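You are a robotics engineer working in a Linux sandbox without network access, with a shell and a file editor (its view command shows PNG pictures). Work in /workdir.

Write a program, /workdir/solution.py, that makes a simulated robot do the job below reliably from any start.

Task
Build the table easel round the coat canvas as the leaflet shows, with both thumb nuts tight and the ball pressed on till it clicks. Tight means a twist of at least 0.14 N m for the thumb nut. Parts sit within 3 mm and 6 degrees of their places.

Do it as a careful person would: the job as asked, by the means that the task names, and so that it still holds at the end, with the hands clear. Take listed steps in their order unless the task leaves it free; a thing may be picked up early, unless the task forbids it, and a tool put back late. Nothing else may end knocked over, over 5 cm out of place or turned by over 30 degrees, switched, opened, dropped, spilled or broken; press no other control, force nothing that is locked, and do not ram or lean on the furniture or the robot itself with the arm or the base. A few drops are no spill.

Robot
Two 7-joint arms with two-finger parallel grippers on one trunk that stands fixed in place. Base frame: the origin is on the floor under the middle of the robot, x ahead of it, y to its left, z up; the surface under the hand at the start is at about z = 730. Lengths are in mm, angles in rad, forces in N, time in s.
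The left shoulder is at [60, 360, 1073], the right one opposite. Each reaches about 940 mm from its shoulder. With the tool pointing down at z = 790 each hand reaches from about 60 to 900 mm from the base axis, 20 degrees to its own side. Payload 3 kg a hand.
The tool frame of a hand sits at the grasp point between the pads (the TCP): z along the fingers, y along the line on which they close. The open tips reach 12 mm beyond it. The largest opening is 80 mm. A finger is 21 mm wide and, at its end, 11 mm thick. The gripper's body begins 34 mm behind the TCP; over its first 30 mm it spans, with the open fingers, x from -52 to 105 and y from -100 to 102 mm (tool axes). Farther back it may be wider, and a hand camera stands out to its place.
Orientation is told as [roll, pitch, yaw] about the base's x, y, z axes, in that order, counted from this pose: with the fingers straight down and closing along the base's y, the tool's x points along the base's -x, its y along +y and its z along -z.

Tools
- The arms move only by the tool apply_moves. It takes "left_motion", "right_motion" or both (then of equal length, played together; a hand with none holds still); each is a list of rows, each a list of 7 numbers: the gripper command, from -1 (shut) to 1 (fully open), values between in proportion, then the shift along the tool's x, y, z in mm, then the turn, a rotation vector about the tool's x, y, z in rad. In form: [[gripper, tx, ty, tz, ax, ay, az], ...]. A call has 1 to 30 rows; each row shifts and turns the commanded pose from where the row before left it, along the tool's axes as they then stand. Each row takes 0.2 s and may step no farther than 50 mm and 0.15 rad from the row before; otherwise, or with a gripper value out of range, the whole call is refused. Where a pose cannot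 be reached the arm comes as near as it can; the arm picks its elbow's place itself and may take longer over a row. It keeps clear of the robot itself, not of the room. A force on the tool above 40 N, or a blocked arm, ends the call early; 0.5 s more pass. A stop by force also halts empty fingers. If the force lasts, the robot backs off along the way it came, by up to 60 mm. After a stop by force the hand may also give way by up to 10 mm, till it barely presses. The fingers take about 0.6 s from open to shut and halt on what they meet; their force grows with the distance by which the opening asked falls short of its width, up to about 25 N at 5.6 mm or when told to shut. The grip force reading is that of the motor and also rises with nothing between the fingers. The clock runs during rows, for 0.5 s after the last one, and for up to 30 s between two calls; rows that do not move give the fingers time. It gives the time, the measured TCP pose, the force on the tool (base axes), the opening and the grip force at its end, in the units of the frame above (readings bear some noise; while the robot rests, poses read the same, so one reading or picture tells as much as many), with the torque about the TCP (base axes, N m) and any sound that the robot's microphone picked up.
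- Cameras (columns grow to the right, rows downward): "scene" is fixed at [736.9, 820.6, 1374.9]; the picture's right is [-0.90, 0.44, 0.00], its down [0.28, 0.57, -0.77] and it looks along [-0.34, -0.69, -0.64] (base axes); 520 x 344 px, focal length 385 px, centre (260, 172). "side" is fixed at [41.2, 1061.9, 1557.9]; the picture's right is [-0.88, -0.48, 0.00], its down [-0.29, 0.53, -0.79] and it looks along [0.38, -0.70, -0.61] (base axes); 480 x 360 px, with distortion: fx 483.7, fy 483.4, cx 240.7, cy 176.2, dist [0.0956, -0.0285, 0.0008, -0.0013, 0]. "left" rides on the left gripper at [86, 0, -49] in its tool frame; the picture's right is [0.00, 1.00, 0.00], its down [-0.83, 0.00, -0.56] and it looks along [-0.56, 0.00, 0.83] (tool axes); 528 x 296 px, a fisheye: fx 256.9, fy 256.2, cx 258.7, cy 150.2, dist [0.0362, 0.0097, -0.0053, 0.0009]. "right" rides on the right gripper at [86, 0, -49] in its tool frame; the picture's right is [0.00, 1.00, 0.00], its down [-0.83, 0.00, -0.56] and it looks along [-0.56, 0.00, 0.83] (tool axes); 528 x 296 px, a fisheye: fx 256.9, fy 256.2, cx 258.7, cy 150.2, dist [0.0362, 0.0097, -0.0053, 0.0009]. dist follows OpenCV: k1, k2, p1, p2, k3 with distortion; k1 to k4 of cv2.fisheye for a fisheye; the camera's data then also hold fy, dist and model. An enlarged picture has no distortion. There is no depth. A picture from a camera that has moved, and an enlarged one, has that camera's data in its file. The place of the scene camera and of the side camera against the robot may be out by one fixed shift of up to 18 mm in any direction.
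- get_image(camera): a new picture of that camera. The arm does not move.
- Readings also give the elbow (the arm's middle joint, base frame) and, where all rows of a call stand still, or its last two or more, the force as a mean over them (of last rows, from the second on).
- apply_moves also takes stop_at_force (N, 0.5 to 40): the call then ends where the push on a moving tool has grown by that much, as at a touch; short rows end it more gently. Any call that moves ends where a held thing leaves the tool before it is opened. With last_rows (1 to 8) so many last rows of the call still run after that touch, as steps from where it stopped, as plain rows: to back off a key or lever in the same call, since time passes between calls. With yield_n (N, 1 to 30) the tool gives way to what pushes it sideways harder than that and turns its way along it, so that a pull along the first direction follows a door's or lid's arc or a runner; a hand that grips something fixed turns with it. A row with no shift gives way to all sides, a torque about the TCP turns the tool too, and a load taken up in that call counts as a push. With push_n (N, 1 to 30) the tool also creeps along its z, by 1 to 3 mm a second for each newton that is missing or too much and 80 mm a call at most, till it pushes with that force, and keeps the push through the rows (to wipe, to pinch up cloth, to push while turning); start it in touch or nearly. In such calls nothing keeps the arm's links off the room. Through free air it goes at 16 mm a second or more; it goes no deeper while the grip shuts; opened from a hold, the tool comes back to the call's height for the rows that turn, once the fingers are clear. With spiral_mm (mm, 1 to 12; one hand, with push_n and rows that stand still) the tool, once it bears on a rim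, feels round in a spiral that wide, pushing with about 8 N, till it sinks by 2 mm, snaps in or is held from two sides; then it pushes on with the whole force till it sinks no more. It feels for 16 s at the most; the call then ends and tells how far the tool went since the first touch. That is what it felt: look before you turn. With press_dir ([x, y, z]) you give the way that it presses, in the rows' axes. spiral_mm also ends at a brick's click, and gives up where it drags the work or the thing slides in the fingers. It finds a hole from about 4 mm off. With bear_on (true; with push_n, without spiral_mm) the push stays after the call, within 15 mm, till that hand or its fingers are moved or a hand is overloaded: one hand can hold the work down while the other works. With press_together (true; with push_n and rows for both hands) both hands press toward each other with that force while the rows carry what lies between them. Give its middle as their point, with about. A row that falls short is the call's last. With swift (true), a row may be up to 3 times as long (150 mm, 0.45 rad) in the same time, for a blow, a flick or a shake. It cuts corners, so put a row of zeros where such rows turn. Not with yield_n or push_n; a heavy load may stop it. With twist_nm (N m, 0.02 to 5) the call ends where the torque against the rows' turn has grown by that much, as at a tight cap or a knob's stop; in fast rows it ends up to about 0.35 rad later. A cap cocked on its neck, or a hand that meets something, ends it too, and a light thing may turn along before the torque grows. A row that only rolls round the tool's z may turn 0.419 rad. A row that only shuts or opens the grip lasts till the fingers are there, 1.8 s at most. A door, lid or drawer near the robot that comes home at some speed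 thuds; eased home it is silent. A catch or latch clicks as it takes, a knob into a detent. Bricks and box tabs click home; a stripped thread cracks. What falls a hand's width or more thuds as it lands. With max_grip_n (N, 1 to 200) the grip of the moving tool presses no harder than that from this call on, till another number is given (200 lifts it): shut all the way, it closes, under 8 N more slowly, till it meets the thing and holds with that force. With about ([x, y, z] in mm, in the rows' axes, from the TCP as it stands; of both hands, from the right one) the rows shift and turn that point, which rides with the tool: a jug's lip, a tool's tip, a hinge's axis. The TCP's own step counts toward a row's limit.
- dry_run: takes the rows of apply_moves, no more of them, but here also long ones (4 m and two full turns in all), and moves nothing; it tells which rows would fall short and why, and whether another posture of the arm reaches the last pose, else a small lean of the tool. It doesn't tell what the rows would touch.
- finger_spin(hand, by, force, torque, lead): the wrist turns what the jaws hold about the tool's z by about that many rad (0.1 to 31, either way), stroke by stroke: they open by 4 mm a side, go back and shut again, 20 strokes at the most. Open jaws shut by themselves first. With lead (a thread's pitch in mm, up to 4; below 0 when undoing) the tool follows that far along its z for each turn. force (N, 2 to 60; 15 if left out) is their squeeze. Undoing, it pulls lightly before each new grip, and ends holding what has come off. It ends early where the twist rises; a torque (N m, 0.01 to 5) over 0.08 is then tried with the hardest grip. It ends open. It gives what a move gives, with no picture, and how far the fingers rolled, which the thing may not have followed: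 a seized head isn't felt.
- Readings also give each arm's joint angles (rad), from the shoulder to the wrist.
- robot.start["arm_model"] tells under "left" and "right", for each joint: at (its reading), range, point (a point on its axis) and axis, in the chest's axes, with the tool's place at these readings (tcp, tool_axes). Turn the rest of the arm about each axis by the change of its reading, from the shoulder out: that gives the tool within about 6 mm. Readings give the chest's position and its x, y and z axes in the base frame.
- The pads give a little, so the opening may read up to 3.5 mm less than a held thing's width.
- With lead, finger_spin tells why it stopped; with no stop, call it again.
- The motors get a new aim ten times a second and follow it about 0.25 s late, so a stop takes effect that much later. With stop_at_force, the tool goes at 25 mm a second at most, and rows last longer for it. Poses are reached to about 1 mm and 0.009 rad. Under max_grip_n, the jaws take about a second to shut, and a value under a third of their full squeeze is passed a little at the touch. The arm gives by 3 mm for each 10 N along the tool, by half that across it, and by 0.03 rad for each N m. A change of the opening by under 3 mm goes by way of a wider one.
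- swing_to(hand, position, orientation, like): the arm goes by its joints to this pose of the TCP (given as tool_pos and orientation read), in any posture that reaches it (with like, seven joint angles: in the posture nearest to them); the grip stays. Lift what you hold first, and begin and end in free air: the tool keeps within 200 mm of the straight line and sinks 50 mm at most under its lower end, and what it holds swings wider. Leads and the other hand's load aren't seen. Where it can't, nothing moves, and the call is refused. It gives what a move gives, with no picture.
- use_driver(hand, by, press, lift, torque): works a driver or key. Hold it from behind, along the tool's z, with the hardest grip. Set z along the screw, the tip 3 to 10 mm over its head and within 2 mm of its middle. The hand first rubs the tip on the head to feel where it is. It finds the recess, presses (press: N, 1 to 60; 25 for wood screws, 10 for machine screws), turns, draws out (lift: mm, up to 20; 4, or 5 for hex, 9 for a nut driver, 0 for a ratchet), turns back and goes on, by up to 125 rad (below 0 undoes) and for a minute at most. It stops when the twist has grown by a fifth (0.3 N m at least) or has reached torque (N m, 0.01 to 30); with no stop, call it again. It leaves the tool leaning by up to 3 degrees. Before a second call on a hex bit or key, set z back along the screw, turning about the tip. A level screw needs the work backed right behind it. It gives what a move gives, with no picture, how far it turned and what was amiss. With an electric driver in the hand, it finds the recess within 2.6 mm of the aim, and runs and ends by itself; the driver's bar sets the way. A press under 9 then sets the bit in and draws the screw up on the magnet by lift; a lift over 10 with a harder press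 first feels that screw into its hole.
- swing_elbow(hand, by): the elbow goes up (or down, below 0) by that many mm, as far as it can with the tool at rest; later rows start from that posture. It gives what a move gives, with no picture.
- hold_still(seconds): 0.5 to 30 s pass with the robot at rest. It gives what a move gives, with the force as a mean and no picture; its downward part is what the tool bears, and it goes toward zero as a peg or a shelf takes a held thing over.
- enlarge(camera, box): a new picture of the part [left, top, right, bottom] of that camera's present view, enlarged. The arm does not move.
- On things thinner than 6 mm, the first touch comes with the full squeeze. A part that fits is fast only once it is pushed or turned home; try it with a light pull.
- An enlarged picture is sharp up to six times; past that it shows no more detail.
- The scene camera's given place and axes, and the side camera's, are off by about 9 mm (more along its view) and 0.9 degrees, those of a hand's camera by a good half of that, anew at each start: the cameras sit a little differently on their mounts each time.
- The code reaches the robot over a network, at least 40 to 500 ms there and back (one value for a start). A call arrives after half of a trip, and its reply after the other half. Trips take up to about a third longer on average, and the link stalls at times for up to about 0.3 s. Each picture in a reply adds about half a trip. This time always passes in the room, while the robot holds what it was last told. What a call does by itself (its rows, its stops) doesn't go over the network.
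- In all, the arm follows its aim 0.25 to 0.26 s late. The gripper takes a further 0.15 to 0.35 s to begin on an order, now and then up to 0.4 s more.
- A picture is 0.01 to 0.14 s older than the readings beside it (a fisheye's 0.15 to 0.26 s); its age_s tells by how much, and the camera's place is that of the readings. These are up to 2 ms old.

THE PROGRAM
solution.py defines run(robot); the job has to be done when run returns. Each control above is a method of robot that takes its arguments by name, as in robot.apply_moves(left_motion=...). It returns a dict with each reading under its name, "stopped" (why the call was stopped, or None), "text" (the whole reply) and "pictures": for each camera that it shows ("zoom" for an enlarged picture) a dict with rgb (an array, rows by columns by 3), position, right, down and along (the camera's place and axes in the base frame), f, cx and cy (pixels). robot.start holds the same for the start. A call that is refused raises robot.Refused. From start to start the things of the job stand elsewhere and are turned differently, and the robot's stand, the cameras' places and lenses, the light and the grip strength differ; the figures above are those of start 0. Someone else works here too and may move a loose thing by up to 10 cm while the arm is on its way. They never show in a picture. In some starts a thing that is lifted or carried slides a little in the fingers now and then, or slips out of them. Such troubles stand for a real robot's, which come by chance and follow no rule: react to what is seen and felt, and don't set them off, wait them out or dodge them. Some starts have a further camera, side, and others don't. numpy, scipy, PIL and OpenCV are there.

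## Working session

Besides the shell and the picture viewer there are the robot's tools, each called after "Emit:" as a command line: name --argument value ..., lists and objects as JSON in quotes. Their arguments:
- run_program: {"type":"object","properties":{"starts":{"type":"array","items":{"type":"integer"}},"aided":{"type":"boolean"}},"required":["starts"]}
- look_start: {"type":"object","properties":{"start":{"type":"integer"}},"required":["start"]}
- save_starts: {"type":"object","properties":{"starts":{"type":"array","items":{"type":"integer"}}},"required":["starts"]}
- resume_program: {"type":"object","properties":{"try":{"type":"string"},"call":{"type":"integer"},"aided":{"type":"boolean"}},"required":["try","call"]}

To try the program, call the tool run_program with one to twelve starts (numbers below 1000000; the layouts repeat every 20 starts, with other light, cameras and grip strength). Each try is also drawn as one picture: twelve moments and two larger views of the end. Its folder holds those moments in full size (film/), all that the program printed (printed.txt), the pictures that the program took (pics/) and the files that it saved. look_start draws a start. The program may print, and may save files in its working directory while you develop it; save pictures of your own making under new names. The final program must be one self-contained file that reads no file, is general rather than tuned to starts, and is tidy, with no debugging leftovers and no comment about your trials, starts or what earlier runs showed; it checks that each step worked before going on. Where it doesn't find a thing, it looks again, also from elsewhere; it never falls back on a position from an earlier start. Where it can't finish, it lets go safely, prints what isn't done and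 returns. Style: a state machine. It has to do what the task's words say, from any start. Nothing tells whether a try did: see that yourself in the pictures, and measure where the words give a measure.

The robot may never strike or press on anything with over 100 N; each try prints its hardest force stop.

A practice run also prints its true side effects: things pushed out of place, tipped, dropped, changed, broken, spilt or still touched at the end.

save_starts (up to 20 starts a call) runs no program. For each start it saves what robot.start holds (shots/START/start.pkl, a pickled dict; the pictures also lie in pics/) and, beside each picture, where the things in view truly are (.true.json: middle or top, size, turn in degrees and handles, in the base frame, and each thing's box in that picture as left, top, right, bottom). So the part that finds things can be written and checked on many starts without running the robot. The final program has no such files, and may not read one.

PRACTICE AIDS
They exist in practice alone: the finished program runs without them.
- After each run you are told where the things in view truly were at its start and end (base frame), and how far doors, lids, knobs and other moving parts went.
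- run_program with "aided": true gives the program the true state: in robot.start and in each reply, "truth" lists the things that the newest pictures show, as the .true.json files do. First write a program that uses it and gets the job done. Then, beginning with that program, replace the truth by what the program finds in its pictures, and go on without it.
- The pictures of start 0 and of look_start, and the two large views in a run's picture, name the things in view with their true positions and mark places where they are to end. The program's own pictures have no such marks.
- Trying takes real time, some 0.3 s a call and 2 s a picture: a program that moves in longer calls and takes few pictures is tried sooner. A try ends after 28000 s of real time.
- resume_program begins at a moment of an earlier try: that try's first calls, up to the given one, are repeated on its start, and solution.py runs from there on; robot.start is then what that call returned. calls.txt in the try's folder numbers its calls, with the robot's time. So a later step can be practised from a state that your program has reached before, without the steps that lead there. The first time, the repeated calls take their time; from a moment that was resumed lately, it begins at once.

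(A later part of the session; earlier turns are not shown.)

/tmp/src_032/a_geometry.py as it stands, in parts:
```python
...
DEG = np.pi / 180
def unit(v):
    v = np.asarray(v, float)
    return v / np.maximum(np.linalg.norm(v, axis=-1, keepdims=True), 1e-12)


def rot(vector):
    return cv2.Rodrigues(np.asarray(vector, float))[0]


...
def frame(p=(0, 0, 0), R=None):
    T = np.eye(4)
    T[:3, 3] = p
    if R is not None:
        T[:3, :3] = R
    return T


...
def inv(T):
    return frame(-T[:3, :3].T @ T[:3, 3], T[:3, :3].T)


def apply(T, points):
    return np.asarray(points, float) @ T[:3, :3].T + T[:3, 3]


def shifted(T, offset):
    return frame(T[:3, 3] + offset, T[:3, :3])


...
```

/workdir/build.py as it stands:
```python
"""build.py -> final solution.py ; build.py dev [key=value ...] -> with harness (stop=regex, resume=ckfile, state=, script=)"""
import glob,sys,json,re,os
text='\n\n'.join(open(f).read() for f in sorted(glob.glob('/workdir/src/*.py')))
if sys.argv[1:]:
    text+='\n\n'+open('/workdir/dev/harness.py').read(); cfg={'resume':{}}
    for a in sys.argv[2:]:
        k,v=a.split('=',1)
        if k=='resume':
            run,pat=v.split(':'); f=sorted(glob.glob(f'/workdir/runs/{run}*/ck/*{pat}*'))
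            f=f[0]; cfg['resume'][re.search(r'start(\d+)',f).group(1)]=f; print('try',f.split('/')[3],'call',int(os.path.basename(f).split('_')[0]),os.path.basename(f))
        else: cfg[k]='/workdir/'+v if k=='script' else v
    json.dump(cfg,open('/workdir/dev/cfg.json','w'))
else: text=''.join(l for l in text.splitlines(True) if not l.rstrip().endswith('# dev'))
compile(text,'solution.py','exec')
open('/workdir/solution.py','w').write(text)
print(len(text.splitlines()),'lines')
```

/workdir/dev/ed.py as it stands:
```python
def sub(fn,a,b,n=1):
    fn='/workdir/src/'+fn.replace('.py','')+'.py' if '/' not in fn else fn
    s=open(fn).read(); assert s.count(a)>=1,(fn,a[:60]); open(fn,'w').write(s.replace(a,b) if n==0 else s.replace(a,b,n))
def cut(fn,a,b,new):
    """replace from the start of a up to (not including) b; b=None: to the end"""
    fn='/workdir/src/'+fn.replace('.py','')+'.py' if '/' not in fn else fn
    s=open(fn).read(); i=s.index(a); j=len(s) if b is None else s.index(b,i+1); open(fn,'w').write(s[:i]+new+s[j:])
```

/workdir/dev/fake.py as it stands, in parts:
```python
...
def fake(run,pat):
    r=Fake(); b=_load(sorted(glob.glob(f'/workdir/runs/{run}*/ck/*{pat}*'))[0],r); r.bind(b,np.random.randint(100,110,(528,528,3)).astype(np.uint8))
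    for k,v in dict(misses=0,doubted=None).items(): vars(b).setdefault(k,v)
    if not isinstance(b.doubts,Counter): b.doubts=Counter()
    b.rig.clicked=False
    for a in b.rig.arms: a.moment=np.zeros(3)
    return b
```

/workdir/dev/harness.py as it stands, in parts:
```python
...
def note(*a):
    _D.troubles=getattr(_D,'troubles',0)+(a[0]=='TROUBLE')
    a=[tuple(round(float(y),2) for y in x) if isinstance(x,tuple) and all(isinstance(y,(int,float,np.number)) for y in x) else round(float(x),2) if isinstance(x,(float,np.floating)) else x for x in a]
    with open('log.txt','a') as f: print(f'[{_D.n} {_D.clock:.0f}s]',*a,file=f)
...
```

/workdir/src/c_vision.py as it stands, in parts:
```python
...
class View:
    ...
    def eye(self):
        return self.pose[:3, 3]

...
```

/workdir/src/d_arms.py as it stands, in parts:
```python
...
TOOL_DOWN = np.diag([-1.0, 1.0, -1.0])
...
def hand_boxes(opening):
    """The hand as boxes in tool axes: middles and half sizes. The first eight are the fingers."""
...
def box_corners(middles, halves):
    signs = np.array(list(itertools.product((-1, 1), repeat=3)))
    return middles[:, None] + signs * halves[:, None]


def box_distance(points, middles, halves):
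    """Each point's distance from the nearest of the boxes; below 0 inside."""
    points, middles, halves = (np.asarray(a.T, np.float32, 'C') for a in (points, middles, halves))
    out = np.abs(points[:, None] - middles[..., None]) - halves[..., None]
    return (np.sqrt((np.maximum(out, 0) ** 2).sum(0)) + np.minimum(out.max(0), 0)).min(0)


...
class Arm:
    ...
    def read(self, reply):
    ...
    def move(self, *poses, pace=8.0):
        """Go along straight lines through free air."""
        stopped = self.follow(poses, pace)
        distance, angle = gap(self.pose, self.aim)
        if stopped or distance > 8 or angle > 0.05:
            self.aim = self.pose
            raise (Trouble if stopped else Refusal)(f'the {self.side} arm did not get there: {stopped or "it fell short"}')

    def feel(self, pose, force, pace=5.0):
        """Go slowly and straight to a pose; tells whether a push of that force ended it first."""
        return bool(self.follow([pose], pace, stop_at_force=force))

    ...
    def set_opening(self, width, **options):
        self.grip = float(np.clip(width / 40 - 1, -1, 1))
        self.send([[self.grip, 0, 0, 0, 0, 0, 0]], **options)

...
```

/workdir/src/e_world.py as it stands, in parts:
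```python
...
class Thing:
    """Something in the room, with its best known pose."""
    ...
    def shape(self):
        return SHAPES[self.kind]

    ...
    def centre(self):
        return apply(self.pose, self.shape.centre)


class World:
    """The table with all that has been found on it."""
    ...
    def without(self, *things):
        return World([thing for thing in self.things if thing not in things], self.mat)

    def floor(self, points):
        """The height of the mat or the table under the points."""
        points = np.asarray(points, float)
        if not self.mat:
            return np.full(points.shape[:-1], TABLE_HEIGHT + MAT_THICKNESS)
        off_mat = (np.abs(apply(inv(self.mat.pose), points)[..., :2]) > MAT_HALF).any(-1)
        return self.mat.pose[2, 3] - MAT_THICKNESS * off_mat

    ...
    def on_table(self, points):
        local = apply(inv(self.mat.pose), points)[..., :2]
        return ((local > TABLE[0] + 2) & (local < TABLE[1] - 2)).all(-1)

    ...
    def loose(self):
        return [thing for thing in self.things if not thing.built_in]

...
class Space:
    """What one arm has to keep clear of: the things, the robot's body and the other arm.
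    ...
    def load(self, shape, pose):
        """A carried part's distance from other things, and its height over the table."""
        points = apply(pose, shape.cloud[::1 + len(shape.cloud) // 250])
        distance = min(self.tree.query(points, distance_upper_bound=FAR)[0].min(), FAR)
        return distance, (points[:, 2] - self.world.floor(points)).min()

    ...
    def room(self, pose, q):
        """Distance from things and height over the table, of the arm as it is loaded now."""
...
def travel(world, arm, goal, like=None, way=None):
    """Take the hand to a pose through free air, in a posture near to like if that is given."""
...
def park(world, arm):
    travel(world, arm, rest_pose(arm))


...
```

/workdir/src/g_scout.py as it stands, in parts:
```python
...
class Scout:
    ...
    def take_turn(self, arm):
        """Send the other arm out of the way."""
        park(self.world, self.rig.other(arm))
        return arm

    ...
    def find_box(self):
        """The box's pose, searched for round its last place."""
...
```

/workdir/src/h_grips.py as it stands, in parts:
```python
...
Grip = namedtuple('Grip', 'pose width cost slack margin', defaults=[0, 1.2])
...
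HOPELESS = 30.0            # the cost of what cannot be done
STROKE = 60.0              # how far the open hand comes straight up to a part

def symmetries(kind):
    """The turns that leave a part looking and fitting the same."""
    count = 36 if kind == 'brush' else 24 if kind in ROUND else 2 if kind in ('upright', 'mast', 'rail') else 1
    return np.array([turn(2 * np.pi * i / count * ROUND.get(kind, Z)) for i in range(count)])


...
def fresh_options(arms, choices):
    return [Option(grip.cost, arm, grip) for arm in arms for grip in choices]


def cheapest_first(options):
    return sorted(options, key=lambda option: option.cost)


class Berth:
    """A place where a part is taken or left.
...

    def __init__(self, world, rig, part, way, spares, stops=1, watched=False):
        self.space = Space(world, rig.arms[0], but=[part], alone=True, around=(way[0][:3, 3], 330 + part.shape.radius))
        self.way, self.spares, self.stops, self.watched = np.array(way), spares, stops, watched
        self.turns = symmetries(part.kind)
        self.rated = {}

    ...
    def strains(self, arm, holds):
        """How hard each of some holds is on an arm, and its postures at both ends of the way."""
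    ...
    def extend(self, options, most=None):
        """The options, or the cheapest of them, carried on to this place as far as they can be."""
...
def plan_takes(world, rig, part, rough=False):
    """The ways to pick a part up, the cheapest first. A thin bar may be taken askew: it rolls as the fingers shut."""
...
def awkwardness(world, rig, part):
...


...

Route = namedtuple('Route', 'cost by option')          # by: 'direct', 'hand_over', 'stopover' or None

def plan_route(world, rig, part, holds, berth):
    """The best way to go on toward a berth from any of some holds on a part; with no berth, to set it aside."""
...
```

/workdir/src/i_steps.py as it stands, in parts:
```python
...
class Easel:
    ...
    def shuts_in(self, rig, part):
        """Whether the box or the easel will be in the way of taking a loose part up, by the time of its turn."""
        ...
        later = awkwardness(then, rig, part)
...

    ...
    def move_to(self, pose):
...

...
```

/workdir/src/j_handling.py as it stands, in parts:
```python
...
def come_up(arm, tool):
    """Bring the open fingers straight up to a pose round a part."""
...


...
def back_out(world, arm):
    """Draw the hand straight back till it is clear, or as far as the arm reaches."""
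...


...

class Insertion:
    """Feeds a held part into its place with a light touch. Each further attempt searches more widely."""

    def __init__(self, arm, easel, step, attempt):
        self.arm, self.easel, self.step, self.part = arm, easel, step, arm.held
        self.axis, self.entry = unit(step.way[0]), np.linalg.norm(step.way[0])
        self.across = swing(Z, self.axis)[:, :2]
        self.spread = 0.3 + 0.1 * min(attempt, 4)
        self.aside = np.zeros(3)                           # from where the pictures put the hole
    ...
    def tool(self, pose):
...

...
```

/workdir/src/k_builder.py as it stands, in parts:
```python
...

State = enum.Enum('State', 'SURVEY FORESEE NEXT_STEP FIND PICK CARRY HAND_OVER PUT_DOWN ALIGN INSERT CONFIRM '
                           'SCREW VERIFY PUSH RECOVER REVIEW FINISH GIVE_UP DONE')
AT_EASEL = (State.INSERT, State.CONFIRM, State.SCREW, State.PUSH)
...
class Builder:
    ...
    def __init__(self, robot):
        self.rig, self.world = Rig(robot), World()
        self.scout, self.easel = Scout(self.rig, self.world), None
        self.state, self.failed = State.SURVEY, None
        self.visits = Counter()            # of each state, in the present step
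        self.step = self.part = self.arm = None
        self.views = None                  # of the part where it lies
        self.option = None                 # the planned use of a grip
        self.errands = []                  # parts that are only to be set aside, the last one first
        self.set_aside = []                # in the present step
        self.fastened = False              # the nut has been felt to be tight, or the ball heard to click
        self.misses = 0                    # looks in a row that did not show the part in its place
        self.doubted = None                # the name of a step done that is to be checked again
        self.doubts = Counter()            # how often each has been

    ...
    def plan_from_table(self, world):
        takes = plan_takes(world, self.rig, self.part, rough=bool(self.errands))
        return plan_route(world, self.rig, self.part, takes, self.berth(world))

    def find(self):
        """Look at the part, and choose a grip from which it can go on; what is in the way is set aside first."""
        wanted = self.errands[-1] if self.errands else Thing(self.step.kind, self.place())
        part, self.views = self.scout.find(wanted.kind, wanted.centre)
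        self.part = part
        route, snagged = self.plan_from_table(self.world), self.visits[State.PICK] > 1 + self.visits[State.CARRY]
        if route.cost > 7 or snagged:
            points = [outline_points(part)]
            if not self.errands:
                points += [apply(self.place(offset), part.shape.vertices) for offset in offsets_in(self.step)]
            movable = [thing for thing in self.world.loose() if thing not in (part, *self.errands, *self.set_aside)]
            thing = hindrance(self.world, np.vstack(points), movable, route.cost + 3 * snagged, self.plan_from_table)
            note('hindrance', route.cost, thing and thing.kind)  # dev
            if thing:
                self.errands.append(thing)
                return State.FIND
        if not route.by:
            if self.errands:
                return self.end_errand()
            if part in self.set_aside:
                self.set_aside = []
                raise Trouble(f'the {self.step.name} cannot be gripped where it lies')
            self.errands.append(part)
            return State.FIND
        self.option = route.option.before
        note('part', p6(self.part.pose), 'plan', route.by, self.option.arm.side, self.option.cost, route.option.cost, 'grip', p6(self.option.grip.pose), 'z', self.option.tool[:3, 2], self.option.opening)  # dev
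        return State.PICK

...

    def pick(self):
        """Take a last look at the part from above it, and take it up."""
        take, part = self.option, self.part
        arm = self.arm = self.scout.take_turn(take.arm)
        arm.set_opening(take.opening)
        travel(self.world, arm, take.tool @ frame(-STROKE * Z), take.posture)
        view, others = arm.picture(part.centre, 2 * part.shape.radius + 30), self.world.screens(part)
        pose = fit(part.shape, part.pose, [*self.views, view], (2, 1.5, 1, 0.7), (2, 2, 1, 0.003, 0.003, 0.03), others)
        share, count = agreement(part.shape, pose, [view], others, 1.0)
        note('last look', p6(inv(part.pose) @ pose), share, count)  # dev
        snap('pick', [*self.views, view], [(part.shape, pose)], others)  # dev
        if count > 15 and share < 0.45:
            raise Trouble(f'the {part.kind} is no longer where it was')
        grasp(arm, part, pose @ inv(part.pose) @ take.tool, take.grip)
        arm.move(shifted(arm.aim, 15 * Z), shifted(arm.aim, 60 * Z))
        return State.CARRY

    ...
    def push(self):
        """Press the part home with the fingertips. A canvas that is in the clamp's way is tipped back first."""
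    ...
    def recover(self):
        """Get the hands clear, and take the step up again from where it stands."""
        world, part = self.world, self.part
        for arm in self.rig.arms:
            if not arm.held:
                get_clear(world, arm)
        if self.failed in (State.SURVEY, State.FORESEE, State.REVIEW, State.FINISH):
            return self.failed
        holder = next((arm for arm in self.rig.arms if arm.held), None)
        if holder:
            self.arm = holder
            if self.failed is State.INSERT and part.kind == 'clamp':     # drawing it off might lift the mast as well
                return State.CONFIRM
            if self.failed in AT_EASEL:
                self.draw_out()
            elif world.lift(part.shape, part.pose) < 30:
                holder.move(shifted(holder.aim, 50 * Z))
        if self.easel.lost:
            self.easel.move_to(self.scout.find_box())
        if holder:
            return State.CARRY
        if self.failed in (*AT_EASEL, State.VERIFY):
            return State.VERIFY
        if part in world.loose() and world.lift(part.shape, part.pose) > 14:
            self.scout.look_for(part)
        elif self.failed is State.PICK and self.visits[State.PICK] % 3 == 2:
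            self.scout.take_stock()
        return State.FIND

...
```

```bash
cd /workdir; cat src/i_steps.py; grep -n "awkwardness" src/*.py; sed -n 1,110p src/a_geometry.py | grep -n "^def \|^class \|^import\|^from\|    def "; sed -n 110,233p src/a_geometry.py | grep "^def \|^class \|    def "
```

```text
# ---------------------------------------------------------------------------
# The leaflet's steps, and the easel as it grows
# ---------------------------------------------------------------------------

SOCKET_DEPTH, MAST_DEPTH = 19.4, 13.0
LEDGE_LEVEL = PEG_HOLE + 6.35
RAIL_TOP = SHOULDER + 18
CANVAS_HEAD = 100 * Z      # where the canvas meets the head rail
HOVER = 16.0               # how far from its hole a part waits while it is lined up


def on_easel(x, y, z, R=None):
    """A pose in the box's axes; x, y and z count along the leaning easel, from between the uprights' feet."""
    return SOCKETS @ frame((x, y, z - SOCKET_DEPTH), R)


# place: the part's pose in the box's axes; on: the earlier steps' parts that it fits to;
# way: its offsets from that place, in its own axes, from where it enters outward.
Step = namedtuple('Step', 'name kind place on way')
SIDE_Y = {'right': -POST_Y, 'left': POST_Y}
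UPRIGHTS = ['right upright', 'left upright']
STEPS = [
    *[Step(f'{side} upright', 'upright', on_easel(0, y, 0), ['box'], [SOCKET_DEPTH * Z])
      for side, y in SIDE_Y.items()],
    *[Step(f'{side} peg', 'peg', on_easel(PEG_PIN - 7, y, PEG_HOLE, swing(Z, -X)), [f'{side} upright'], [PEG_PIN * Z])
      for side, y in SIDE_Y.items()],
    Step('ledge', 'ledge', on_easel(0, 0, LEDGE_LEVEL), UPRIGHTS,
         [(SHOULDER - LEDGE_LEVEL) * Z, (STUD_TOP - LEDGE_LEVEL) * Z]),
    Step('head rail', 'rail', on_easel(0, 0, SHOULDER), UPRIGHTS, [(STUD_TOP - SHOULDER) * Z]),
    *[Step(f'{side} thumb nut', 'nut', on_easel(0, y, RAIL_TOP), [f'{side} upright'], [(STUD_TOP - RAIL_TOP) * Z])
      for side, y in SIDE_Y.items()],
    Step('mast', 'mast', on_easel(0, 0, RAIL_TOP - MAST_DEPTH), ['head rail'], [MAST_DEPTH * Z]),
    Step('canvas', 'canvas', on_easel(-22, 0, LEDGE_LEVEL + 12.6), ['ledge'], [4.5 * Z, 10.5 * Z, 10.5 * Z - 8 * X]),
    Step('clamp', 'clamp', on_easel(0, 0, LEDGE_LEVEL + 162), ['mast'], [27 * Z, 37 * Z]),
    Step('ball', 'ball', on_easel(0, 0, RAIL_TOP - MAST_DEPTH + 88), ['mast'], [10 * Z]),
    Step('drawer', 'drawer', frame((-77.5, 0, SLOT_Z[0] + 0.5)), ['box'], [-118.5 * X]),
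    Step('pot', 'pot', frame((*RING, DECK)), ['box'], [6.5 * Z]),
    Step('brush', 'brush', frame((CLIP_X, 24.4, DECK + 13)), ['box'], [8 * Z])]
NAMED = {step.name: step for step in STEPS}
PLACES = {'box': np.eye(4), **{step.name: step.place for step in STEPS}}

# seek: the push (N) that tells of a rim; push: the one that takes the part home (harder level pushes
# would slide the box); let_go: how far short of its place the hand may leave it;
# play: how far it may be off its place once it is in, along and about its axes.
Fit = namedtuple('Fit', 'seek push let_go play')
FITS = {'upright': Fit(6, 8, (0,), (0.4, 0.4, 0.3, 0.015, 0.025, 0.025)),
        'peg': Fit(3, 3.5, (0, 4, 8), (0.4, 0.4, 1.5, 0.04, 0.04, 0.1)),
        'ledge': Fit(2.5, 5, (53, 58, 70), (0.5, 0.5, 0.7, 0.02, 0.05, 0.03)),
        'rail': Fit(3, 5, (0,), (0.7, 0.7, 0.4, 0.02, 0.02, 0.04)),
        'nut': Fit(4, 4, (4.5,), (0.3, 0.3, 0.7, 0.02, 0.02, 0.1)),
        'mast': Fit(5, 7, (0,), (0.5, 0.5, 0.4, 0.04, 0.06, 0.04)),
        'canvas': Fit(3, 4, (0,), (1.5, 2.5, 0.5, 0.01, 0.06, 0.02)),
        'clamp': Fit(4, 4, (0,), (0.5, 0.5, 1.5, 0.04, 0.06, 0.05)),
        'ball': Fit(5, 30, (0,), (0.3, 0.3, 0.7, 0.03, 0.03, 0.1)),
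        'drawer': Fit(2.5, 3.5, (62, 75), (1.0, 0.7, 0.4, 0.01, 0.01, 0.01)),
        'pot': Fit(4, 4, (0,), (0.4, 0.4, 0.3, 0.01, 0.01, 0.1)),
        'brush': Fit(3, 3, (0, 2, 4, 6), (0.7, 2.0, 0.7, 0.01, 0.1, 0.02))}


def offsets_in(step):
    """A part's offsets from its place: where the hand may let it go, and on out to where it waits."""
    offsets = [short * unit(step.way[0]) for short in FITS[step.kind].let_go]
    stops = [offsets[-1], *step.way]
    stops.append(stops[-1] + HOVER * unit(stops[-1] - stops[-2]))
    for a, b in zip(stops, stops[1:]):
        offsets += list(np.linspace(a, b, int(np.linalg.norm(b - a) / 18) + 2)[1:])
    return offsets


class Easel:
    """The box and the parts that are built on it, by the names of their steps."""

    def __init__(self, world, box):
        self.world, self.box, self.parts = world, box, {'box': box}
        self.lost = False

    def place_on(self, name, step):
        return self.parts[name].pose @ inv(PLACES[name]) @ step.place

    def place(self, step, offset=(0, 0, 0)):
        """A part's pose at an offset from its place, going by how the parts that carry it really stand."""
        if step.kind == 'canvas':                          # it leans toward the head rail, however the ledge droops
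            foot, head = self.place_on('ledge', step), apply(self.place_on('head rail', step), CANVAS_HEAD)
            return tool_frame(foot[:3, 3], head - foot[:3, 3], foot[:3, 1]) @ frame(offset)
        poses = [self.place_on(name, step) @ frame(offset) for name in step.on]
        if len(poses) == 1:
            return poses[0]
        right, left = (apply(pose, y * Y) for pose, y in zip(poses, SIDE_Y.values()))
        return tool_frame((right + left) / 2, poses[0][:3, 2] + poses[1][:3, 2], left - right)

    def miss(self, step, part, point=np.zeros(3)):
        """How far a point of a part is short of its place along the way in, and its offset across that way."""
        axis = unit(step.way[0])
        offset = apply(inv(self.place(step)) @ part.pose, point) - point
        return offset @ axis, offset - (offset @ axis) * axis

    def shortfall(self, step, part):
        """How far a part is from being home. The canvas is also short of it while it stands too steep."""
        depth, aside = self.miss(step, part, CANVAS_HEAD * (step.kind == 'canvas'))
        return max(depth, -aside[0]) if step.kind == 'canvas' else depth

    def berth(self, world, rig, step, part):
        """Where a step's part is built in."""
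        return Berth(world, rig, part, [self.place(step, offset) for offset in offsets_in(step)], (10, 6),
                     len(FITS[step.kind].let_go), watched=True)

    def shuts_in(self, rig, part):
        """Whether the box or the easel will be in the way of taking a loose part up, by the time of its turn."""
        turn_of_part = max((i for i, step in enumerate(STEPS) if step.kind == part.kind), default=0)
        now, then = (self.world.without(*self.world.loose()) for _ in range(2))
        then.things += [Thing(step.kind, self.box.pose @ step.place) for step in STEPS[:turn_of_part]]
        later = awkwardness(then, rig, part)
        return later > 3 and later > min(awkwardness(now, rig, part) + 2, HOPELESS - 1)

    def ties(self, step, part, slack=0.0):
        """What binds a part to those that carry it, if it may be short of its place by about slack."""
        play = FITS[step.kind].play + np.r_[slack * np.abs(unit(step.way[0])), 0, 0, 0]
        short = self.miss(step, part)[0] * unit(step.way[0]) * (slack > 0)
        joints = [y * Y for y in SIDE_Y.values()] if len(step.on) > 1 else [0 * Y]
        return [Tie(part, self.parts[name], inv(PLACES[name]) @ step.place @ frame(short),
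                    certainty(play, part, part.pose @ frame(joint))) for name, joint in zip(step.on, joints)]

    def move_to(self, pose):
        self.lost, change = False, pose @ inv(self.box.pose)
        for part in self.parts.values():
            part.pose = change @ part.pose

    def follow_box(self, views):
        """The box can slide: move it, with all that is on it, to where the pictures show it."""
        box, others = self.box, self.world.screens(self.box)
        starts = [shifted(box.pose, offset) for offset in (0 * X, 6 * X, -6 * X, 6 * Y, -6 * Y)]
        pose, share = best_fit(box.shape, starts, views, others, (4, 4, 0.05, 1e-4, 1e-4, 0.03), 0.08)
        count = agreement(box.shape, pose, views, others)[1]
        note('box', p6(inv(box.pose) @ pose), share, count)  # dev
        if count > 80 and share > 0.45 and (np.array(gap(pose, box.pose)) > (2.0, 0.015)).any():
            self.move_to(pose)
        if count > 200 and share < 0.35:
            self.lost = True
            raise Trouble('the box is no longer where it was')

    def measure(self, views, more=()):
        """Renew the poses of all that is built, and of the things in further ties, from the same pictures."""
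        ties = [Tie(self.box, None, self.box.pose, certainty((1, 1, 0.05, 1e-4, 1e-4, 0.008))), *more]
        tied = [None, *(tie.thing for tie in more)]
        ties += [tie for step in STEPS if self.parts.get(step.name) not in tied
                 for tie in self.ties(step, self.parts[step.name])]
        adjust(ties, views, (4, 3, 2, 1.5, 1, 0.7), self.world.standing())
        note('easel', p6(self.box.pose), [p6(inv(v.given @ v.camera.offset) @ v.pose)[:3] for v in views])  # dev

    def doubtful(self, views, least):
        """The names of the built parts of whose edges the views bear out less than that share."""
        seen = {name: agreement(part.shape, part.pose, views, self.world.screens(part), 0.7)
                for name, part in self.parts.items() if part is not self.box}
        note('shares', ' '.join(f'{name[:7]}:{share:.2f}/{count}' for name, (share, count) in seen.items() if count > 20 and share < 0.7))  # dev
        return [name for name, (share, count) in seen.items() if count >= 40 and share < least]

    def carries_others(self, name):
        return any(name in step.on for step in STEPS if step.name in self.parts)
src/h_grips.py:219:def awkwardness(world, rig, part):
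src/i_steps.py:112:        later = awkwardness(then, rig, part)
src/i_steps.py:113:        return later > 3 and later > min(awkwardness(now, rig, part) + 2, HOPELESS - 1)
1:import contextlib
2:import enum
3:import functools
4:import itertools
5:from collections import Counter, namedtuple
7:import cv2
8:import numpy as np
9:from scipy.linalg import block_diag
10:from scipy.spatial import ConvexHull, cKDTree
11:from scipy.spatial.transform import Rotation
21:def unit(v):
26:def rot(vector):
30:def rotvec(R):
34:def frame(p=(0, 0, 0), R=None):
42:def turn(vector):
46:def inv(T):
50:def apply(T, points):
54:def shifted(T, offset):
58:def gap(A, B):
64:def between(A, B, s):
69:def swing(a, b):
78:def level(T):
83:def tool_frame(p, approach, closing):
93:class Shape:
96:    def __init__(self, step=3.0):
104:    def solid(self, vertices):
110:    def line(self, a, b):
    def line(self, a, b):
    def rectangle(self, x, y, z):
    def circle(self, centre, radius, axis=Z):
    def block(self, x, y, z, edges='xyz', base=True):
    def lathe(self, profile, at=(0, 0, 0), axis=Z):
    def add(self, other, T):
    def done(self, spacing=4.0):
    def _surface(vertices, spacing):
    def blocks(self, eye, points, shrink=0.3):
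    def _contour(self, profile, eye):
    def edges(self, eye):
    def _edges(self, eye):
```

```bash
cd /workdir; cat > /tmp/e2.py <<'EOF'
exec(open('/workdir/dev/ed.py').read())
sub('h_grips',"""# ---------------------------------------------------------------------------
# Changing the grip: from hand to hand""","""def shoves(points):
    \"\"\"Poses of the shut fingers just behind some points, to push them along x over a table at z = 0.\"\"\"
    found, fingers = [], box_corners(*hand_boxes(0))[:8].reshape(-1, 3)
    for yaw, tilt in itertools.product(np.arange(12) * np.pi / 6, np.arange(-40, 41, 10) * DEG):
        pose = frame(R=rot(yaw * Z) @ rot(tilt * Y) @ TOOL_DOWN)
        x, y, z = apply(pose, fingers).T
        front = x[z < z.min() + points[:, 2].max()].max()
        pose = shifted(pose, (points[:, 0].min() - 6 - front, -y[z < z.min() + 1].mean(), 4.5 - z.min()))
        if box_distance(apply(inv(pose), points), *hand_boxes(0)).min() > 3:
            found.append(Grip(pose, 0.0, abs(np.sin(2 * yaw)) + abs(tilt)))
    return found


def plan_shoves(world, rig, part):
    \"\"\"Ways to push a part out of a corner, the cheapest first: each is the push's end, and follows its start.\"\"\"
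    space, bare, found = Space(world, rig.arms[0], but=[part], alone=True), world.without(*world.loose()), []
    foot, least = np.r_[part.centre[:2], world.floor(part.centre)], min(space.load(part.shape, part.pose)[0] - 0.5, 3)
    for heading, length in itertools.product(np.arange(16) * np.pi / 8, (35, 65)):
        start = frame(foot, rot(heading * Z))
        shifts = np.linspace(0, length, 6)[:, None] * start[:3, 0]
        poses = [shifted(part.pose, shift) for shift in shifts]
        if world.on_table(foot + 2 * shifts[-1]) and all(space.load(part.shape, pose)[0] > least for pose in poses):
            berth = Berth(world, rig, part, [shifted(start, shift) for shift in shifts], (0,), turning=False)
            options = fresh_options(rig.arms, shoves(apply(inv(start) @ part.pose, part.shape.cloud)))
            for first in berth.extend(options)[:1]:
                cost = first.cost + awkwardness(bare, rig, Thing(part.kind, poses[-2]))
                found.append(first._replace(cost=cost, tool=shifted(first.tool, shifts[-1]), before=first))
    return cheapest_first(found)


# ---------------------------------------------------------------------------
# Changing the grip: from hand to hand""")
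sub('h_grips',"stops=1, watched=False):","stops=1, watched=False, turning=True):")
sub('h_grips',"self.turns = symmetries(part.kind)\n        self.rated","self.turns = symmetries(part.kind)[:None if turning else 1]\n        self.rated")
sub('h_grips',"# by: 'direct', 'hand_over', 'stopover' or None","# by: 'direct', 'hand_over', 'stopover', 'shove' or None")
sub('k_builder',"'SURVEY FORESEE NEXT_STEP FIND PICK CARRY HAND_OVER PUT_DOWN ALIGN INSERT CONFIRM '\n                           'SCREW","'SURVEY FORESEE NEXT_STEP FIND SHOVE PICK CARRY HAND_OVER PUT_DOWN ALIGN INSERT '\n                           'CONFIRM SCREW")
sub('k_builder',"""        return plan_route(world, self.rig, self.part, takes, self.berth(world))
""","""        routes = [plan_route(world, self.rig, self.part, takes, self.berth(world))]
        if self.errands and self.part.kind != 'canvas' and not any(take.cost < 9 for take in takes):
            routes += [Route(push.cost + 6, 'shove', push) for push in plan_shoves(world, self.rig, self.part)]
        return min(routes, key=lambda route: route.cost)
""")
sub('k_builder',"""        self.option = route.option.before
""","""        if route.by == 'shove':
            self.option = route.option
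            note('shove', route.cost, self.option.before.cost, self.option.arm.side, self.option.before.tool[:3, 3], self.option.tool[:3, 3], self.option.tool[:3, 2])  # dev
            return State.SHOVE
        self.option = route.option.before
""")
sub('k_builder',"""    def pick(self):""","""    def shove(self):
        \"\"\"Push the part along the table with the shut fingers, to where they can close on it.\"\"\"
        start, arm = self.option.before, self.scout.take_turn(self.option.arm)
        arm.set_opening(0)
        travel(self.world, arm, start.tool @ frame(-STROKE * Z), start.posture)
        come_up(arm, start.tool)
        arm.feel(self.option.tool, 4, pace=2.5)
        note('shoved', arm.pose[:3, 3] - start.tool[:3, 3], arm.force)  # dev
        self.part.pose = shifted(self.part.pose, 0.85 * (arm.pose - start.tool)[:3, 3] * (1, 1, 0))
        arm.move(start.tool)
        back_out(self.world, arm)
        arm.set_opening(60)
        return State.FIND

    def pick(self):""")
sub('k_builder',"""                holder.move(shifted(holder.aim, 50 * Z))
""","""                holder.move(shifted(holder.aim, 50 * Z))
            elif self.failed is State.CARRY and self.visits[State.RECOVER] % 3 == 2:
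                park(world, holder)
""")
EOF
python3 /tmp/e2.py; cat > /tmp/t5.py <<'EOF'
exec(open('/workdir/dev/fake.py').read())
b=fake('038_start95','0088_right_upright_FIND')
b=fake('038_start95','0081_right_upright_FIND')
part=b.part=b.errands[0]; part.pose=fake('038_start95','0088_right_upright_FIND').part.pose
for w in (b.world,b.world.without(*[t for t in b.world.loose() if t.kind=='clamp'])):
    t=time.time(); S=plan_shoves(w,b.rig,part); print(time.time()-t,len(S))
    for o in S[:6]: print(round(o.cost,2),round(o.before.cost,2),o.arm.side,o.before.tool[:3,3],(o.tool-o.before.tool)[:3,3],o.tool[:3,2],o.tool[:3,0])
EOF
OPENBLAS_NUM_THREADS=1 python3 /tmp/t5.py
```

```text
2.16837477684021 0
2.397890567779541 0
```

```bash
cd /workdir; cat >> /tmp/t5.py <<'EOF'
world=w; rig=b.rig
space=Space(world, rig.arms[0], but=[part], alone=True)
foot=np.r_[part.centre[:2], world.floor(part.centre)]; print(space.load(part.shape,part.pose),foot)
for heading in np.arange(16)*np.pi/8:
    start = frame(foot, rot(heading * Z)); shifts = np.linspace(0, 35, 6)[:, None] * start[:3, 0]
    d=[space.load(part.shape, shifted(part.pose,s))[0] for s in shifts]
    G=shoves(apply(inv(start) @ part.pose, part.shape.cloud))
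    be=Berth(world, rig, part, [shifted(start, shift) for shift in shifts], (0,), turning=False)
    H=np.array([g.pose for g in G]); st=be.strains(rig.arms[0],H)[0]
    rooms=np.array([be.room([be.way[0]@h@frame(-o*Z) for o in (0,14,34,60)]+list(be.way@h),0) for h in H])
    ok=np.isfinite(st)
    print(round(heading/DEG),np.array(d),len(G),ok.sum(),rooms[ok].max(initial=-99),rooms.max())
EOF
OPENBLAS_NUM_THREADS=1 python3 /tmp/t5.py
```

```text
2.0915939807891846 0
2.758586883544922 0
(np.float64(1.6772513961114268), np.float64(0.2189510236746628)) [849.06  41.16 737.66]
0 [ 1.68  1.06  2.42  5.11  9.46 15.82] 106 10 -0.606372764508933 -0.606372764508933
22 [ 1.68  1.68  1.11  4.87  7.6  13.26] 102 8 -0.606372764508933 -0.03269386291503906
45 [1.68 1.16 1.12 2.38 4.36 7.16] 106 16 -0.606372764508933 4.5271406173706055
68 [1.68 1.19 1.47 1.37 1.1  1.78] 104 12 -0.606372764508933 2.785013198852539
90 [1.68 1.23 1.47 1.62 1.6  1.93] 104 7 -0.606372764508933 7.5
112 [ 1.68  2.47  4.45  6.1   8.58 10.21] 102 2 -0.606372764508933 3.307161569595337
135 [1.68 4.19 7.79 8.8  3.87 1.26] 102 0 -99.0 4.5000762939453125
158 [ 1.68  4.59 10.59  4.23  0.68  1.35] 104 2 -0.606372764508933 4.5065155029296875
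180 [1.68 5.06 9.62 2.7  0.5  0.54] 106 2 -0.606372764508933 3.634349822998047
202 [ 1.68  5.16 10.6   4.3   1.66  1.2 ] 104 6 -0.606372764508933 4.501898765563965
225 [1.68 3.37 7.95 9.11 6.82 4.07] 106 10 -0.606372764508933 4.509557723999023
247 [1.68 2.31 3.69 6.4  8.72 9.45] 106 11 -0.606372764508933 4.571506500244141
270 [1.68 1.33 1.31 1.89 1.64 1.6 ] 104 14 -0.606372764508933 7.5
292 [1.68 1.22 1.04 0.64 1.1  2.27] 106 18 -0.606372764508933 3.1300554275512695
315 [1.68 0.75 0.61 2.47 4.41 6.77] 104 18 -0.606372764508933 -0.606372764508933
337 [ 1.68  1.1   1.06  4.82  7.62 13.27] 104 14 -0.606372764508933 -0.606372764508933
```

```bash
cd /workdir; python3 - <<'EOF'
exec(open('/workdir/dev/ed.py').read())
sub('h_grips',"np.arange(12) * np.pi / 6, np.arange(-40, 41, 10) * DEG):\n        pose = frame(R=rot(yaw * Z) @ rot(tilt * Y) @ TOOL_DOWN)","np.arange(24) * np.pi / 12, np.arange(-36, 37, 4) * DEG):\n        pose = frame(R=rot(yaw * Z) @ rot(tilt * Y) @ TOOL_DOWN)")
sub('h_grips',"4.5 - z.min()","5.5 - z.min()")
sub('h_grips',"np.arange(16) * np.pi / 8, (35, 65))","np.arange(16) * np.pi / 8, (28, 45, 65))")
sub('h_grips',"min(space.load(part.shape, part.pose)[0] - 0.5, 3)","min(space.load(part.shape, part.pose)[0] - 1.2, 3)")
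EOF
OPENBLAS_NUM_THREADS=1 python3 /tmp/t5.py
```

```text
24.113611221313477 1
33.59 3.59 left [854.83  81.52 758.02] [  0. -28.   0.] [ 0.34 -0.   -0.94] [ 0.94 -0.    0.34]
21.37073040008545 1
33.59 3.59 left [854.83  81.52 758.02] [  0. -28.   0.] [ 0.34 -0.   -0.94] [ 0.94 -0.    0.34]
(np.float64(1.6772513961114268), np.float64(0.2189510236746628)) [849.06  41.16 737.66]
0 [ 1.68  1.06  2.42  5.11  9.46 15.82] 456 51 -9.670578 -2.1174703
22 [ 1.68  1.68  1.11  4.87  7.6  13.26] 456 46 -4.6876183 0.7364142
45 [1.68 1.16 1.12 2.38 4.36 7.16] 456 45 -0.8650551 5.353704
68 [1.68 1.19 1.47 1.37 1.1  1.78] 456 48 -0.09442139 3.9464598
90 [1.68 1.23 1.47 1.62 1.6  1.93] 456 21 -0.31404114 7.068956
112 [ 1.68  2.47  4.45  6.1   8.58 10.21] 456 4 -5.094677 5.509814
135 [1.68 4.19 7.79 8.8  3.87 1.26] 456 2 -5.345482 5.637165
158 [ 1.68  4.59 10.59  4.23  0.68  1.35] 456 2 -6.4193687 5.5596523
180 [1.68 5.06 9.62 2.7  0.5  0.54] 456 6 -5.859459 5.693079
202 [ 1.68  5.16 10.6   4.3   1.66  1.2 ] 456 16 -2.4795341 5.509097
225 [1.68 3.37 7.95 9.11 6.82 4.07] 456 29 -0.16152573 5.900114
247 [1.68 2.31 3.69 6.4  8.72 9.45] 456 43 -0.21093369 5.558672
270 [1.68 1.33 1.31 1.89 1.64 1.6 ] 456 56 -1.0774765014648438 8.0
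292 [1.68 1.22 1.04 0.64 1.1  2.27] 456 62 -1.6313324 3.7989976
315 [1.68 0.75 0.61 2.47 4.41 6.77] 456 71 -4.4469905 -3.070623
337 [ 1.68  1.1   1.06  4.82  7.62 13.27] 456 66 -12.748547 -3.1194897
```

```bash
cd /workdir; cat > /tmp/e3.py <<'EOF'
exec(open('/workdir/dev/ed.py').read())
cut('h_grips',"def shoves(points):","# ---------------------------------------------------------------------------\n# Changing the grip: from hand",'''def shoves(points):
    """Poses of the shut fingers just behind some points, to push them along x over a table at z = 0."""
    found, fingers = [], box_corners(*hand_boxes(0))[:8].reshape(-1, 3)
    rear = points[points[:, 0] < points[:, 0].min() + 10]
    top = rear[:, 2].max()
    for yaw, tilt in itertools.product(np.arange(12) * np.pi / 6, np.arange(-36, 37, 6) * DEG):
        pose = frame(R=rot(yaw * Z) @ rot(tilt * Y) @ TOOL_DOWN)
        x, y, z = apply(pose, fingers).T
        front, lift = x[z < z.min() + top].max(), max(5.5, top - 14)
        pose = shifted(pose, (rear[:, 0].min() - SHOVE_GAP - front, -y[z < z.min() + 1].mean(), lift - z.min()))
        if box_distance(apply(inv(pose), points[::1 + len(points) // 2000]), *hand_boxes(0)).min() > 3:
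            found.append(Grip(pose, 0.0, abs(np.sin(2 * yaw)) + abs(tilt)))
    return found


def plan_shoves(world, rig, part, movers):
    """Ways to push the part, or the box with all that is on it, till the part can be gripped; the cheapest first.

    Each option is the end of a push, and follows its start.
    """
    thing, space, found = movers[0], Space(world, rig.arms[0], but=movers, alone=True), []
    foot = np.r_[thing.centre[:2], world.floor(thing.centre)]
    least = min(space.load(thing.shape, thing.pose)[0] - 1.2, 3)
    facing, count, lengths = (np.eye(3), 12, (35, 65)) if thing is part else (thing.pose[:3, :3], 4, (28, 42))
    for heading, length in itertools.product(np.arange(count) * 2 * np.pi / count, lengths):
        start = frame(foot, facing @ rot(heading * Z))
        shifts = np.linspace(0, length, 6)[:, None] * start[:3, 0]
        gone = shifts * (1 - SHOVE_GAP / length)
        if world.on_table(foot + 2 * shifts[-1]) and all(
                space.load(thing.shape, shifted(thing.pose, shift))[0] > least for shift in gone):
            berth = Berth(world, rig, thing, [shifted(start, shift) for shift in shifts], (0,), turning=False)
            options = fresh_options(rig.arms, shoves(apply(inv(start) @ thing.pose, thing.shape.cloud)))
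            for first in berth.extend(options)[:1]:
                moved = {each: Thing(each.kind, shifted(each.pose, gone[-1])) for each in movers}
                then = World([moved.get(each, each) for each in world.things if each.built_in], world.mat)
                cost = first.cost + awkwardness(then, rig, moved.get(part, part), rough=True)
                found.append(first._replace(cost=cost, tool=shifted(first.tool, shifts[-1]), before=first))
    return cheapest_first(found)


''')
sub('h_grips','''def awkwardness(world, rig, part):
    return min([take.cost for take in plan_takes(world, rig, part)] + [HOPELESS])''','''def awkwardness(world, rig, part, rough=False):
    return min([take.cost for take in plan_takes(world, rig, part, rough)] + [HOPELESS])''')
sub('h_grips',"STROKE = 60.0 ","SHOVE_GAP = 6.0            # how far behind a thing the fingers come down to push it along\nSTROKE = 60.0 ")
sub('h_grips',"# by: 'direct', 'hand_over', 'stopover', 'shove' or None","# by: the name of the state that it calls for, or None")
sub('k_builder',"""            routes += [Route(push.cost + 6, 'shove', push) for push in plan_shoves(world, self.rig, self.part)]
""","""            for by, movers in (('shove', [self.part]), ('shift_box', list(self.easel.parts.values()))):
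                routes += [Route(push.cost + 5, by, push) for push in plan_shoves(world, self.rig, self.part, movers)]
""")
sub('k_builder',"if route.by == 'shove':","if route.by in ('shove', 'shift_box'):")
sub('k_builder',"            return State.SHOVE\n","            return State[route.by.upper()]\n")
sub('k_builder',"FIND SHOVE PICK CARRY HAND_OVER PUT_DOWN ALIGN INSERT '\n                           'CONFIRM","FIND SHOVE SHIFT_BOX PICK CARRY HAND_OVER PUT_DOWN ALIGN '\n                           'INSERT CONFIRM")
cut('k_builder',"    def shove(self):","    def pick(self):",'''    def shove(self):
        """Push the part along the table, to where the fingers can close on it."""
        self.scout.take_turn(self.option.arm)
        self.part.pose = shifted(self.part.pose, push_along(self.world, self.option, 4))
        return State.FIND

    def shift_box(self):
        """Push the box a little way off a part that lies too close to it."""
        self.scout.take_turn(self.option.arm)
        self.easel.lost = True
        self.easel.move_to(shifted(self.easel.box.pose, push_along(self.world, self.option, 14)))
        self.easel.move_to(self.scout.find_box())
        self.errands = [part for part in self.world.loose() if part not in self.errands
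                        and self.easel.shuts_in(self.rig, part)] + self.errands
        return State.FIND

''')
sub('j_handling',"class Insertion:",'''def push_along(world, option, force):
    """Push a thing over the table with the shut fingers, with that force at most; gives about how far it went."""
    arm, start = option.arm, option.before
    arm.set_opening(0)
    travel(world, arm, start.tool @ frame(-STROKE * Z), start.posture)
    come_up(arm, start.tool)
    arm.feel(option.tool, force, pace=2.5)
    gone = (arm.pose - start.tool)[:3, 3] * (1, 1, 0)
    note('shoved', gone, arm.force)  # dev
    arm.move(start.tool, start.tool @ frame(-STROKE * Z))
    arm.set_opening(60)
    return unit(gone) * max(np.linalg.norm(gone) - SHOVE_GAP, 0)


class Insertion:''')
sub('h_grips',"# by: the name of the state that it calls for, or None","# by: the means, or None if there is no way")
EOF
python3 /tmp/e3.py; cat > /tmp/t5.py <<'EOF'
exec(open('/workdir/dev/fake.py').read())
b=fake('038_start95','0081_right_upright_FIND')
part=b.part=b.errands[0]; part.pose=fake('038_start95','0088_right_upright_FIND').part.pose
for w in (b.world,b.world.without(*[t for t in b.world.loose() if t.kind=='drawer'])):
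  for mv in ([part],[b.easel.box]):
    t=time.time(); S=plan_shoves(w,b.rig,part,mv); print(time.time()-t,len(S))
    for o in S[:6]: print(round(o.cost,2),round(o.before.cost,2),o.arm.side,o.before.tool[:3,3],(o.tool-o.before.tool)[:3,3],o.tool[:3,2],o.tool[:3,0])
EOF
OPENBLAS_NUM_THREADS=1 python3 /tmp/t5.py
```

```text
4.552592039108276 0
10.50229001045227 6
7.26 0.15 left [832.76 130.11 773.03] [-42.    -0.01   0.  ] [ 0.1   0.   -0.99] [-0.99 -0.   -0.1 ]
30.0 0.0 left [643.36 130.06 787.99] [28.    0.01 -0.  ] [-0.  0. -1.] [-1. -0.  0.]
30.0 0.0 left [737.39   8.09 778.49] [-0.01 28.    0.  ] [-0.  0. -1.] [-1. -0.  0.]
30.0 0.0 left [643.36 130.06 787.99] [42.    0.01 -0.  ] [-0.  0. -1.] [-1. -0.  0.]
30.0 0.0 left [737.39   8.09 778.49] [-0.01 42.    0.  ] [-0.  0. -1.] [-1. -0.  0.]
30.15 0.15 left [832.76 130.11 773.03] [-28.    -0.01   0.  ] [ 0.1   0.   -0.99] [-0.99 -0.   -0.1 ]
5.062719345092773 0
11.695945501327515 6
7.26 0.15 left [832.76 130.11 773.03] [-42.    -0.01   0.  ] [ 0.1   0.   -0.99] [-0.99 -0.   -0.1 ]
30.0 0.0 left [643.36 130.06 787.99] [28.    0.01 -0.  ] [-0.  0. -1.] [-1. -0.  0.]
30.0 0.0 left [737.39   8.09 778.49] [-0.01 28.    0.  ] [-0.  0. -1.] [-1. -0.  0.]
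30.0 0.0 left [643.36 130.06 787.99] [42.    0.01 -0.  ] [-0.  0. -1.] [-1. -0.  0.]
30.0 0.0 left [737.39   8.09 778.49] [-0.01 42.    0.  ] [-0.  0. -1.] [-1. -0.  0.]
30.15 0.15 left [832.76 130.11 773.03] [-28.    -0.01   0.  ] [ 0.1   0.   -0.99] [-0.99 -0.   -0.1 ]
```

```bash
cd /workdir; python3 - <<'EOF'
exec(open('/workdir/dev/ed.py').read())
sub('h_grips',"max(5.5, top - 14)","np.clip(top - 14, 5.5, 20)")
sub('h_grips',"4, (28, 42))","4, (32, 46))")
sub('k_builder',"""            for by, movers in (('shove', [self.part]), ('shift_box', list(self.easel.parts.values()))):
                routes += [Route(push.cost + 5, by, push) for push in plan_shoves(world, self.rig, self.part, movers)]
""","""            means = [('shove', [self.part]), ('shift_box', list(self.easel.parts.values()))]
            routes += [Route(push.cost + 3, by, push) for by, movers in means[:1 if self.box_shifted else 2]
                       for push in plan_shoves(world, self.rig, self.part, movers)]
""")
sub('k_builder',"        self.easel.lost = True\n        self.easel.move_to(shifted","        self.easel.lost = self.box_shifted = True\n        self.easel.move_to(shifted")
sub('k_builder',"""        self.fastened = False              # the nut""","""        self.box_shifted = False           # it is moved once at most, so that it stays near its place
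        self.fastened = False              # the nut""")
EOF
python3 build.py dev most=12 cap=3800 real=5400 stop='ledge FIND'
```

```text
3422 lines
```

Emit:
run_program --starts '[95,115]'

```text
start 95: the program ran to its end; ended at 928 s after 406 calls; force stops 0; side effects: none; picture: runs/039_start95/film.png
truly, at the start (base frame, mm): easel upright middle [565.0, 367.0, 753.0], turned 109.0 degrees; brass peg middle [749.0, -229.0, 739.0], turned -125.0 degrees; easel upright middle [617.0, 367.0, 753.0], turned 109.0 degrees; brass peg middle [849.0, 41.0, 745.0], turned 29.0 degrees; easel ledge middle [686.0, 354.0, 746.0], turned 74.0 degrees; head rail middle [778.0, 456.0, 747.0], turned -2.0 degrees; easel mast middle [825.0, 366.0, 755.0], turned 156.0 degrees; coat canvas middle [820.0, -145.0, 813.0], turned -90.0 degrees; canvas clamp middle [799.0, -1.0, 750.0], turned -15.0 degrees; pencil drawer middle [547.0, 2.0, 749.0], turned -2.0 degrees; blue water pot middle [636.0, -232.0, 750.0], turned -41.0 degrees; short red brush middle [743.0, -95.0, 751.0], turned -180.0 degrees; thumb nut middle [525.0, -191.0, 745.0], turned -133.0 degrees; thumb nut middle [559.0, -277.0, 737.0], turned 116.0 degrees; ball finial middle [689.0, -14.0, 750.0], turned -107.0 degrees; easel work mat middle [690.0, 130.0, 744.0], turned -90.0 degrees
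truly, at the end (base frame, mm): easel upright middle [741.0, 181.0, 861.0], turned -91.0 degrees; brass peg middle [725.0, 181.0, 816.0], turned 70.0 degrees; easel upright middle [740.0, 81.0, 861.0], turned -90.0 degrees; brass peg middle [724.0, 81.0, 816.0], turned -72.0 degrees; easel ledge middle [686.0, 354.0, 746.0], turned 74.0 degrees; head rail middle [778.0, 456.0, 747.0], turned -2.0 degrees; easel mast middle [825.0, 366.0, 755.0], turned 136.0 degrees; coat canvas middle [820.0, -145.0, 813.0], turned -90.0 degrees; canvas clamp middle [799.0, 0.0, 750.0], turned -15.0 degrees; pencil drawer middle [547.0, 2.0, 749.0], turned -2.0 degrees; blue water pot middle [636.0, -232.0, 749.0], turned -41.0 degrees; short red brush middle [743.0, -95.0, 751.0], turned -180.0 degrees; thumb nut middle [525.0, -191.0, 745.0], turned -133.0 degrees; thumb nut middle [559.0, -277.0, 737.0], turned 116.0 degrees; ball finial middle [689.0, -14.0, 750.0], turned -107.0 degrees; easel box middle [702.0, 131.0, 770.0], turned -91.0 degrees
stopped as asked

start 115: the program ran to its end; ended at 882 s after 407 calls; force stops 0; side effects: none; picture: runs/039_start115/film.png
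truly, at the start (base frame, mm): easel upright middle [565.0, 367.0, 753.0], turned 109.0 degrees; brass peg middle [749.0, -228.0, 739.0], turned -125.0 degrees; easel upright middle [617.0, 367.0, 753.0], turned 109.0 degrees; brass peg middle [849.0, 41.0, 745.0], turned 29.0 degrees; easel ledge middle [686.0, 354.0, 746.0], turned 75.0 degrees; head rail middle [778.0, 456.0, 747.0], turned -1.0 degrees; easel mast middle [825.0, 366.0, 755.0], turned 156.0 degrees; coat canvas middle [820.0, -145.0, 813.0], turned -90.0 degrees; canvas clamp middle [799.0, -1.0, 750.0], turned -15.0 degrees; pencil drawer middle [547.0, 2.0, 749.0], turned -1.0 degrees; blue water pot middle [636.0, -232.0, 750.0], turned -41.0 degrees; short red brush middle [743.0, -95.0, 751.0], turned -180.0 degrees; thumb nut middle [525.0, -191.0, 745.0], turned -133.0 degrees; thumb nut middle [559.0, -277.0, 737.0], turned 116.0 degrees; ball finial middle [689.0, -14.0, 750.0], turned -107.0 degrees; easel box middle [737.0, 130.0, 770.0], turned -90.0 degrees
truly, at the end (base frame, mm): easel upright middle [738.0, 181.0, 861.0], turned -90.0 degrees; brass peg middle [723.0, 181.0, 816.0], turned 89.0 degrees; easel upright middle [739.0, 80.0, 861.0], turned -90.0 degrees; brass peg middle [724.0, 80.0, 816.0], turned -70.0 degrees; easel ledge middle [687.0, 324.0, 746.0], turned 73.0 degrees; head rail middle [778.0, 456.0, 747.0], turned -1.0 degrees; easel mast middle [825.0, 366.0, 755.0], turned 133.0 degrees; coat canvas middle [820.0, -145.0, 813.0], turned -90.0 degrees; canvas clamp middle [799.0, 0.0, 750.0], turned -15.0 degrees; pencil drawer middle [547.0, 2.0, 749.0], turned -1.0 degrees; blue water pot middle [636.0, -232.0, 749.0], turned -41.0 degrees; short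 red brush middle [743.0, -95.0, 751.0], turned -180.0 degrees; thumb nut middle [525.0, -191.0, 745.0], turned -133.0 degrees; thumb nut middle [559.0, -277.0, 737.0], turned 116.0 degrees; ball finial middle [689.0, -14.0, 750.0], turned -107.0 degrees; easel box middle [700.0, 130.0, 770.0], turned -90.0 degrees
stopped as asked
```

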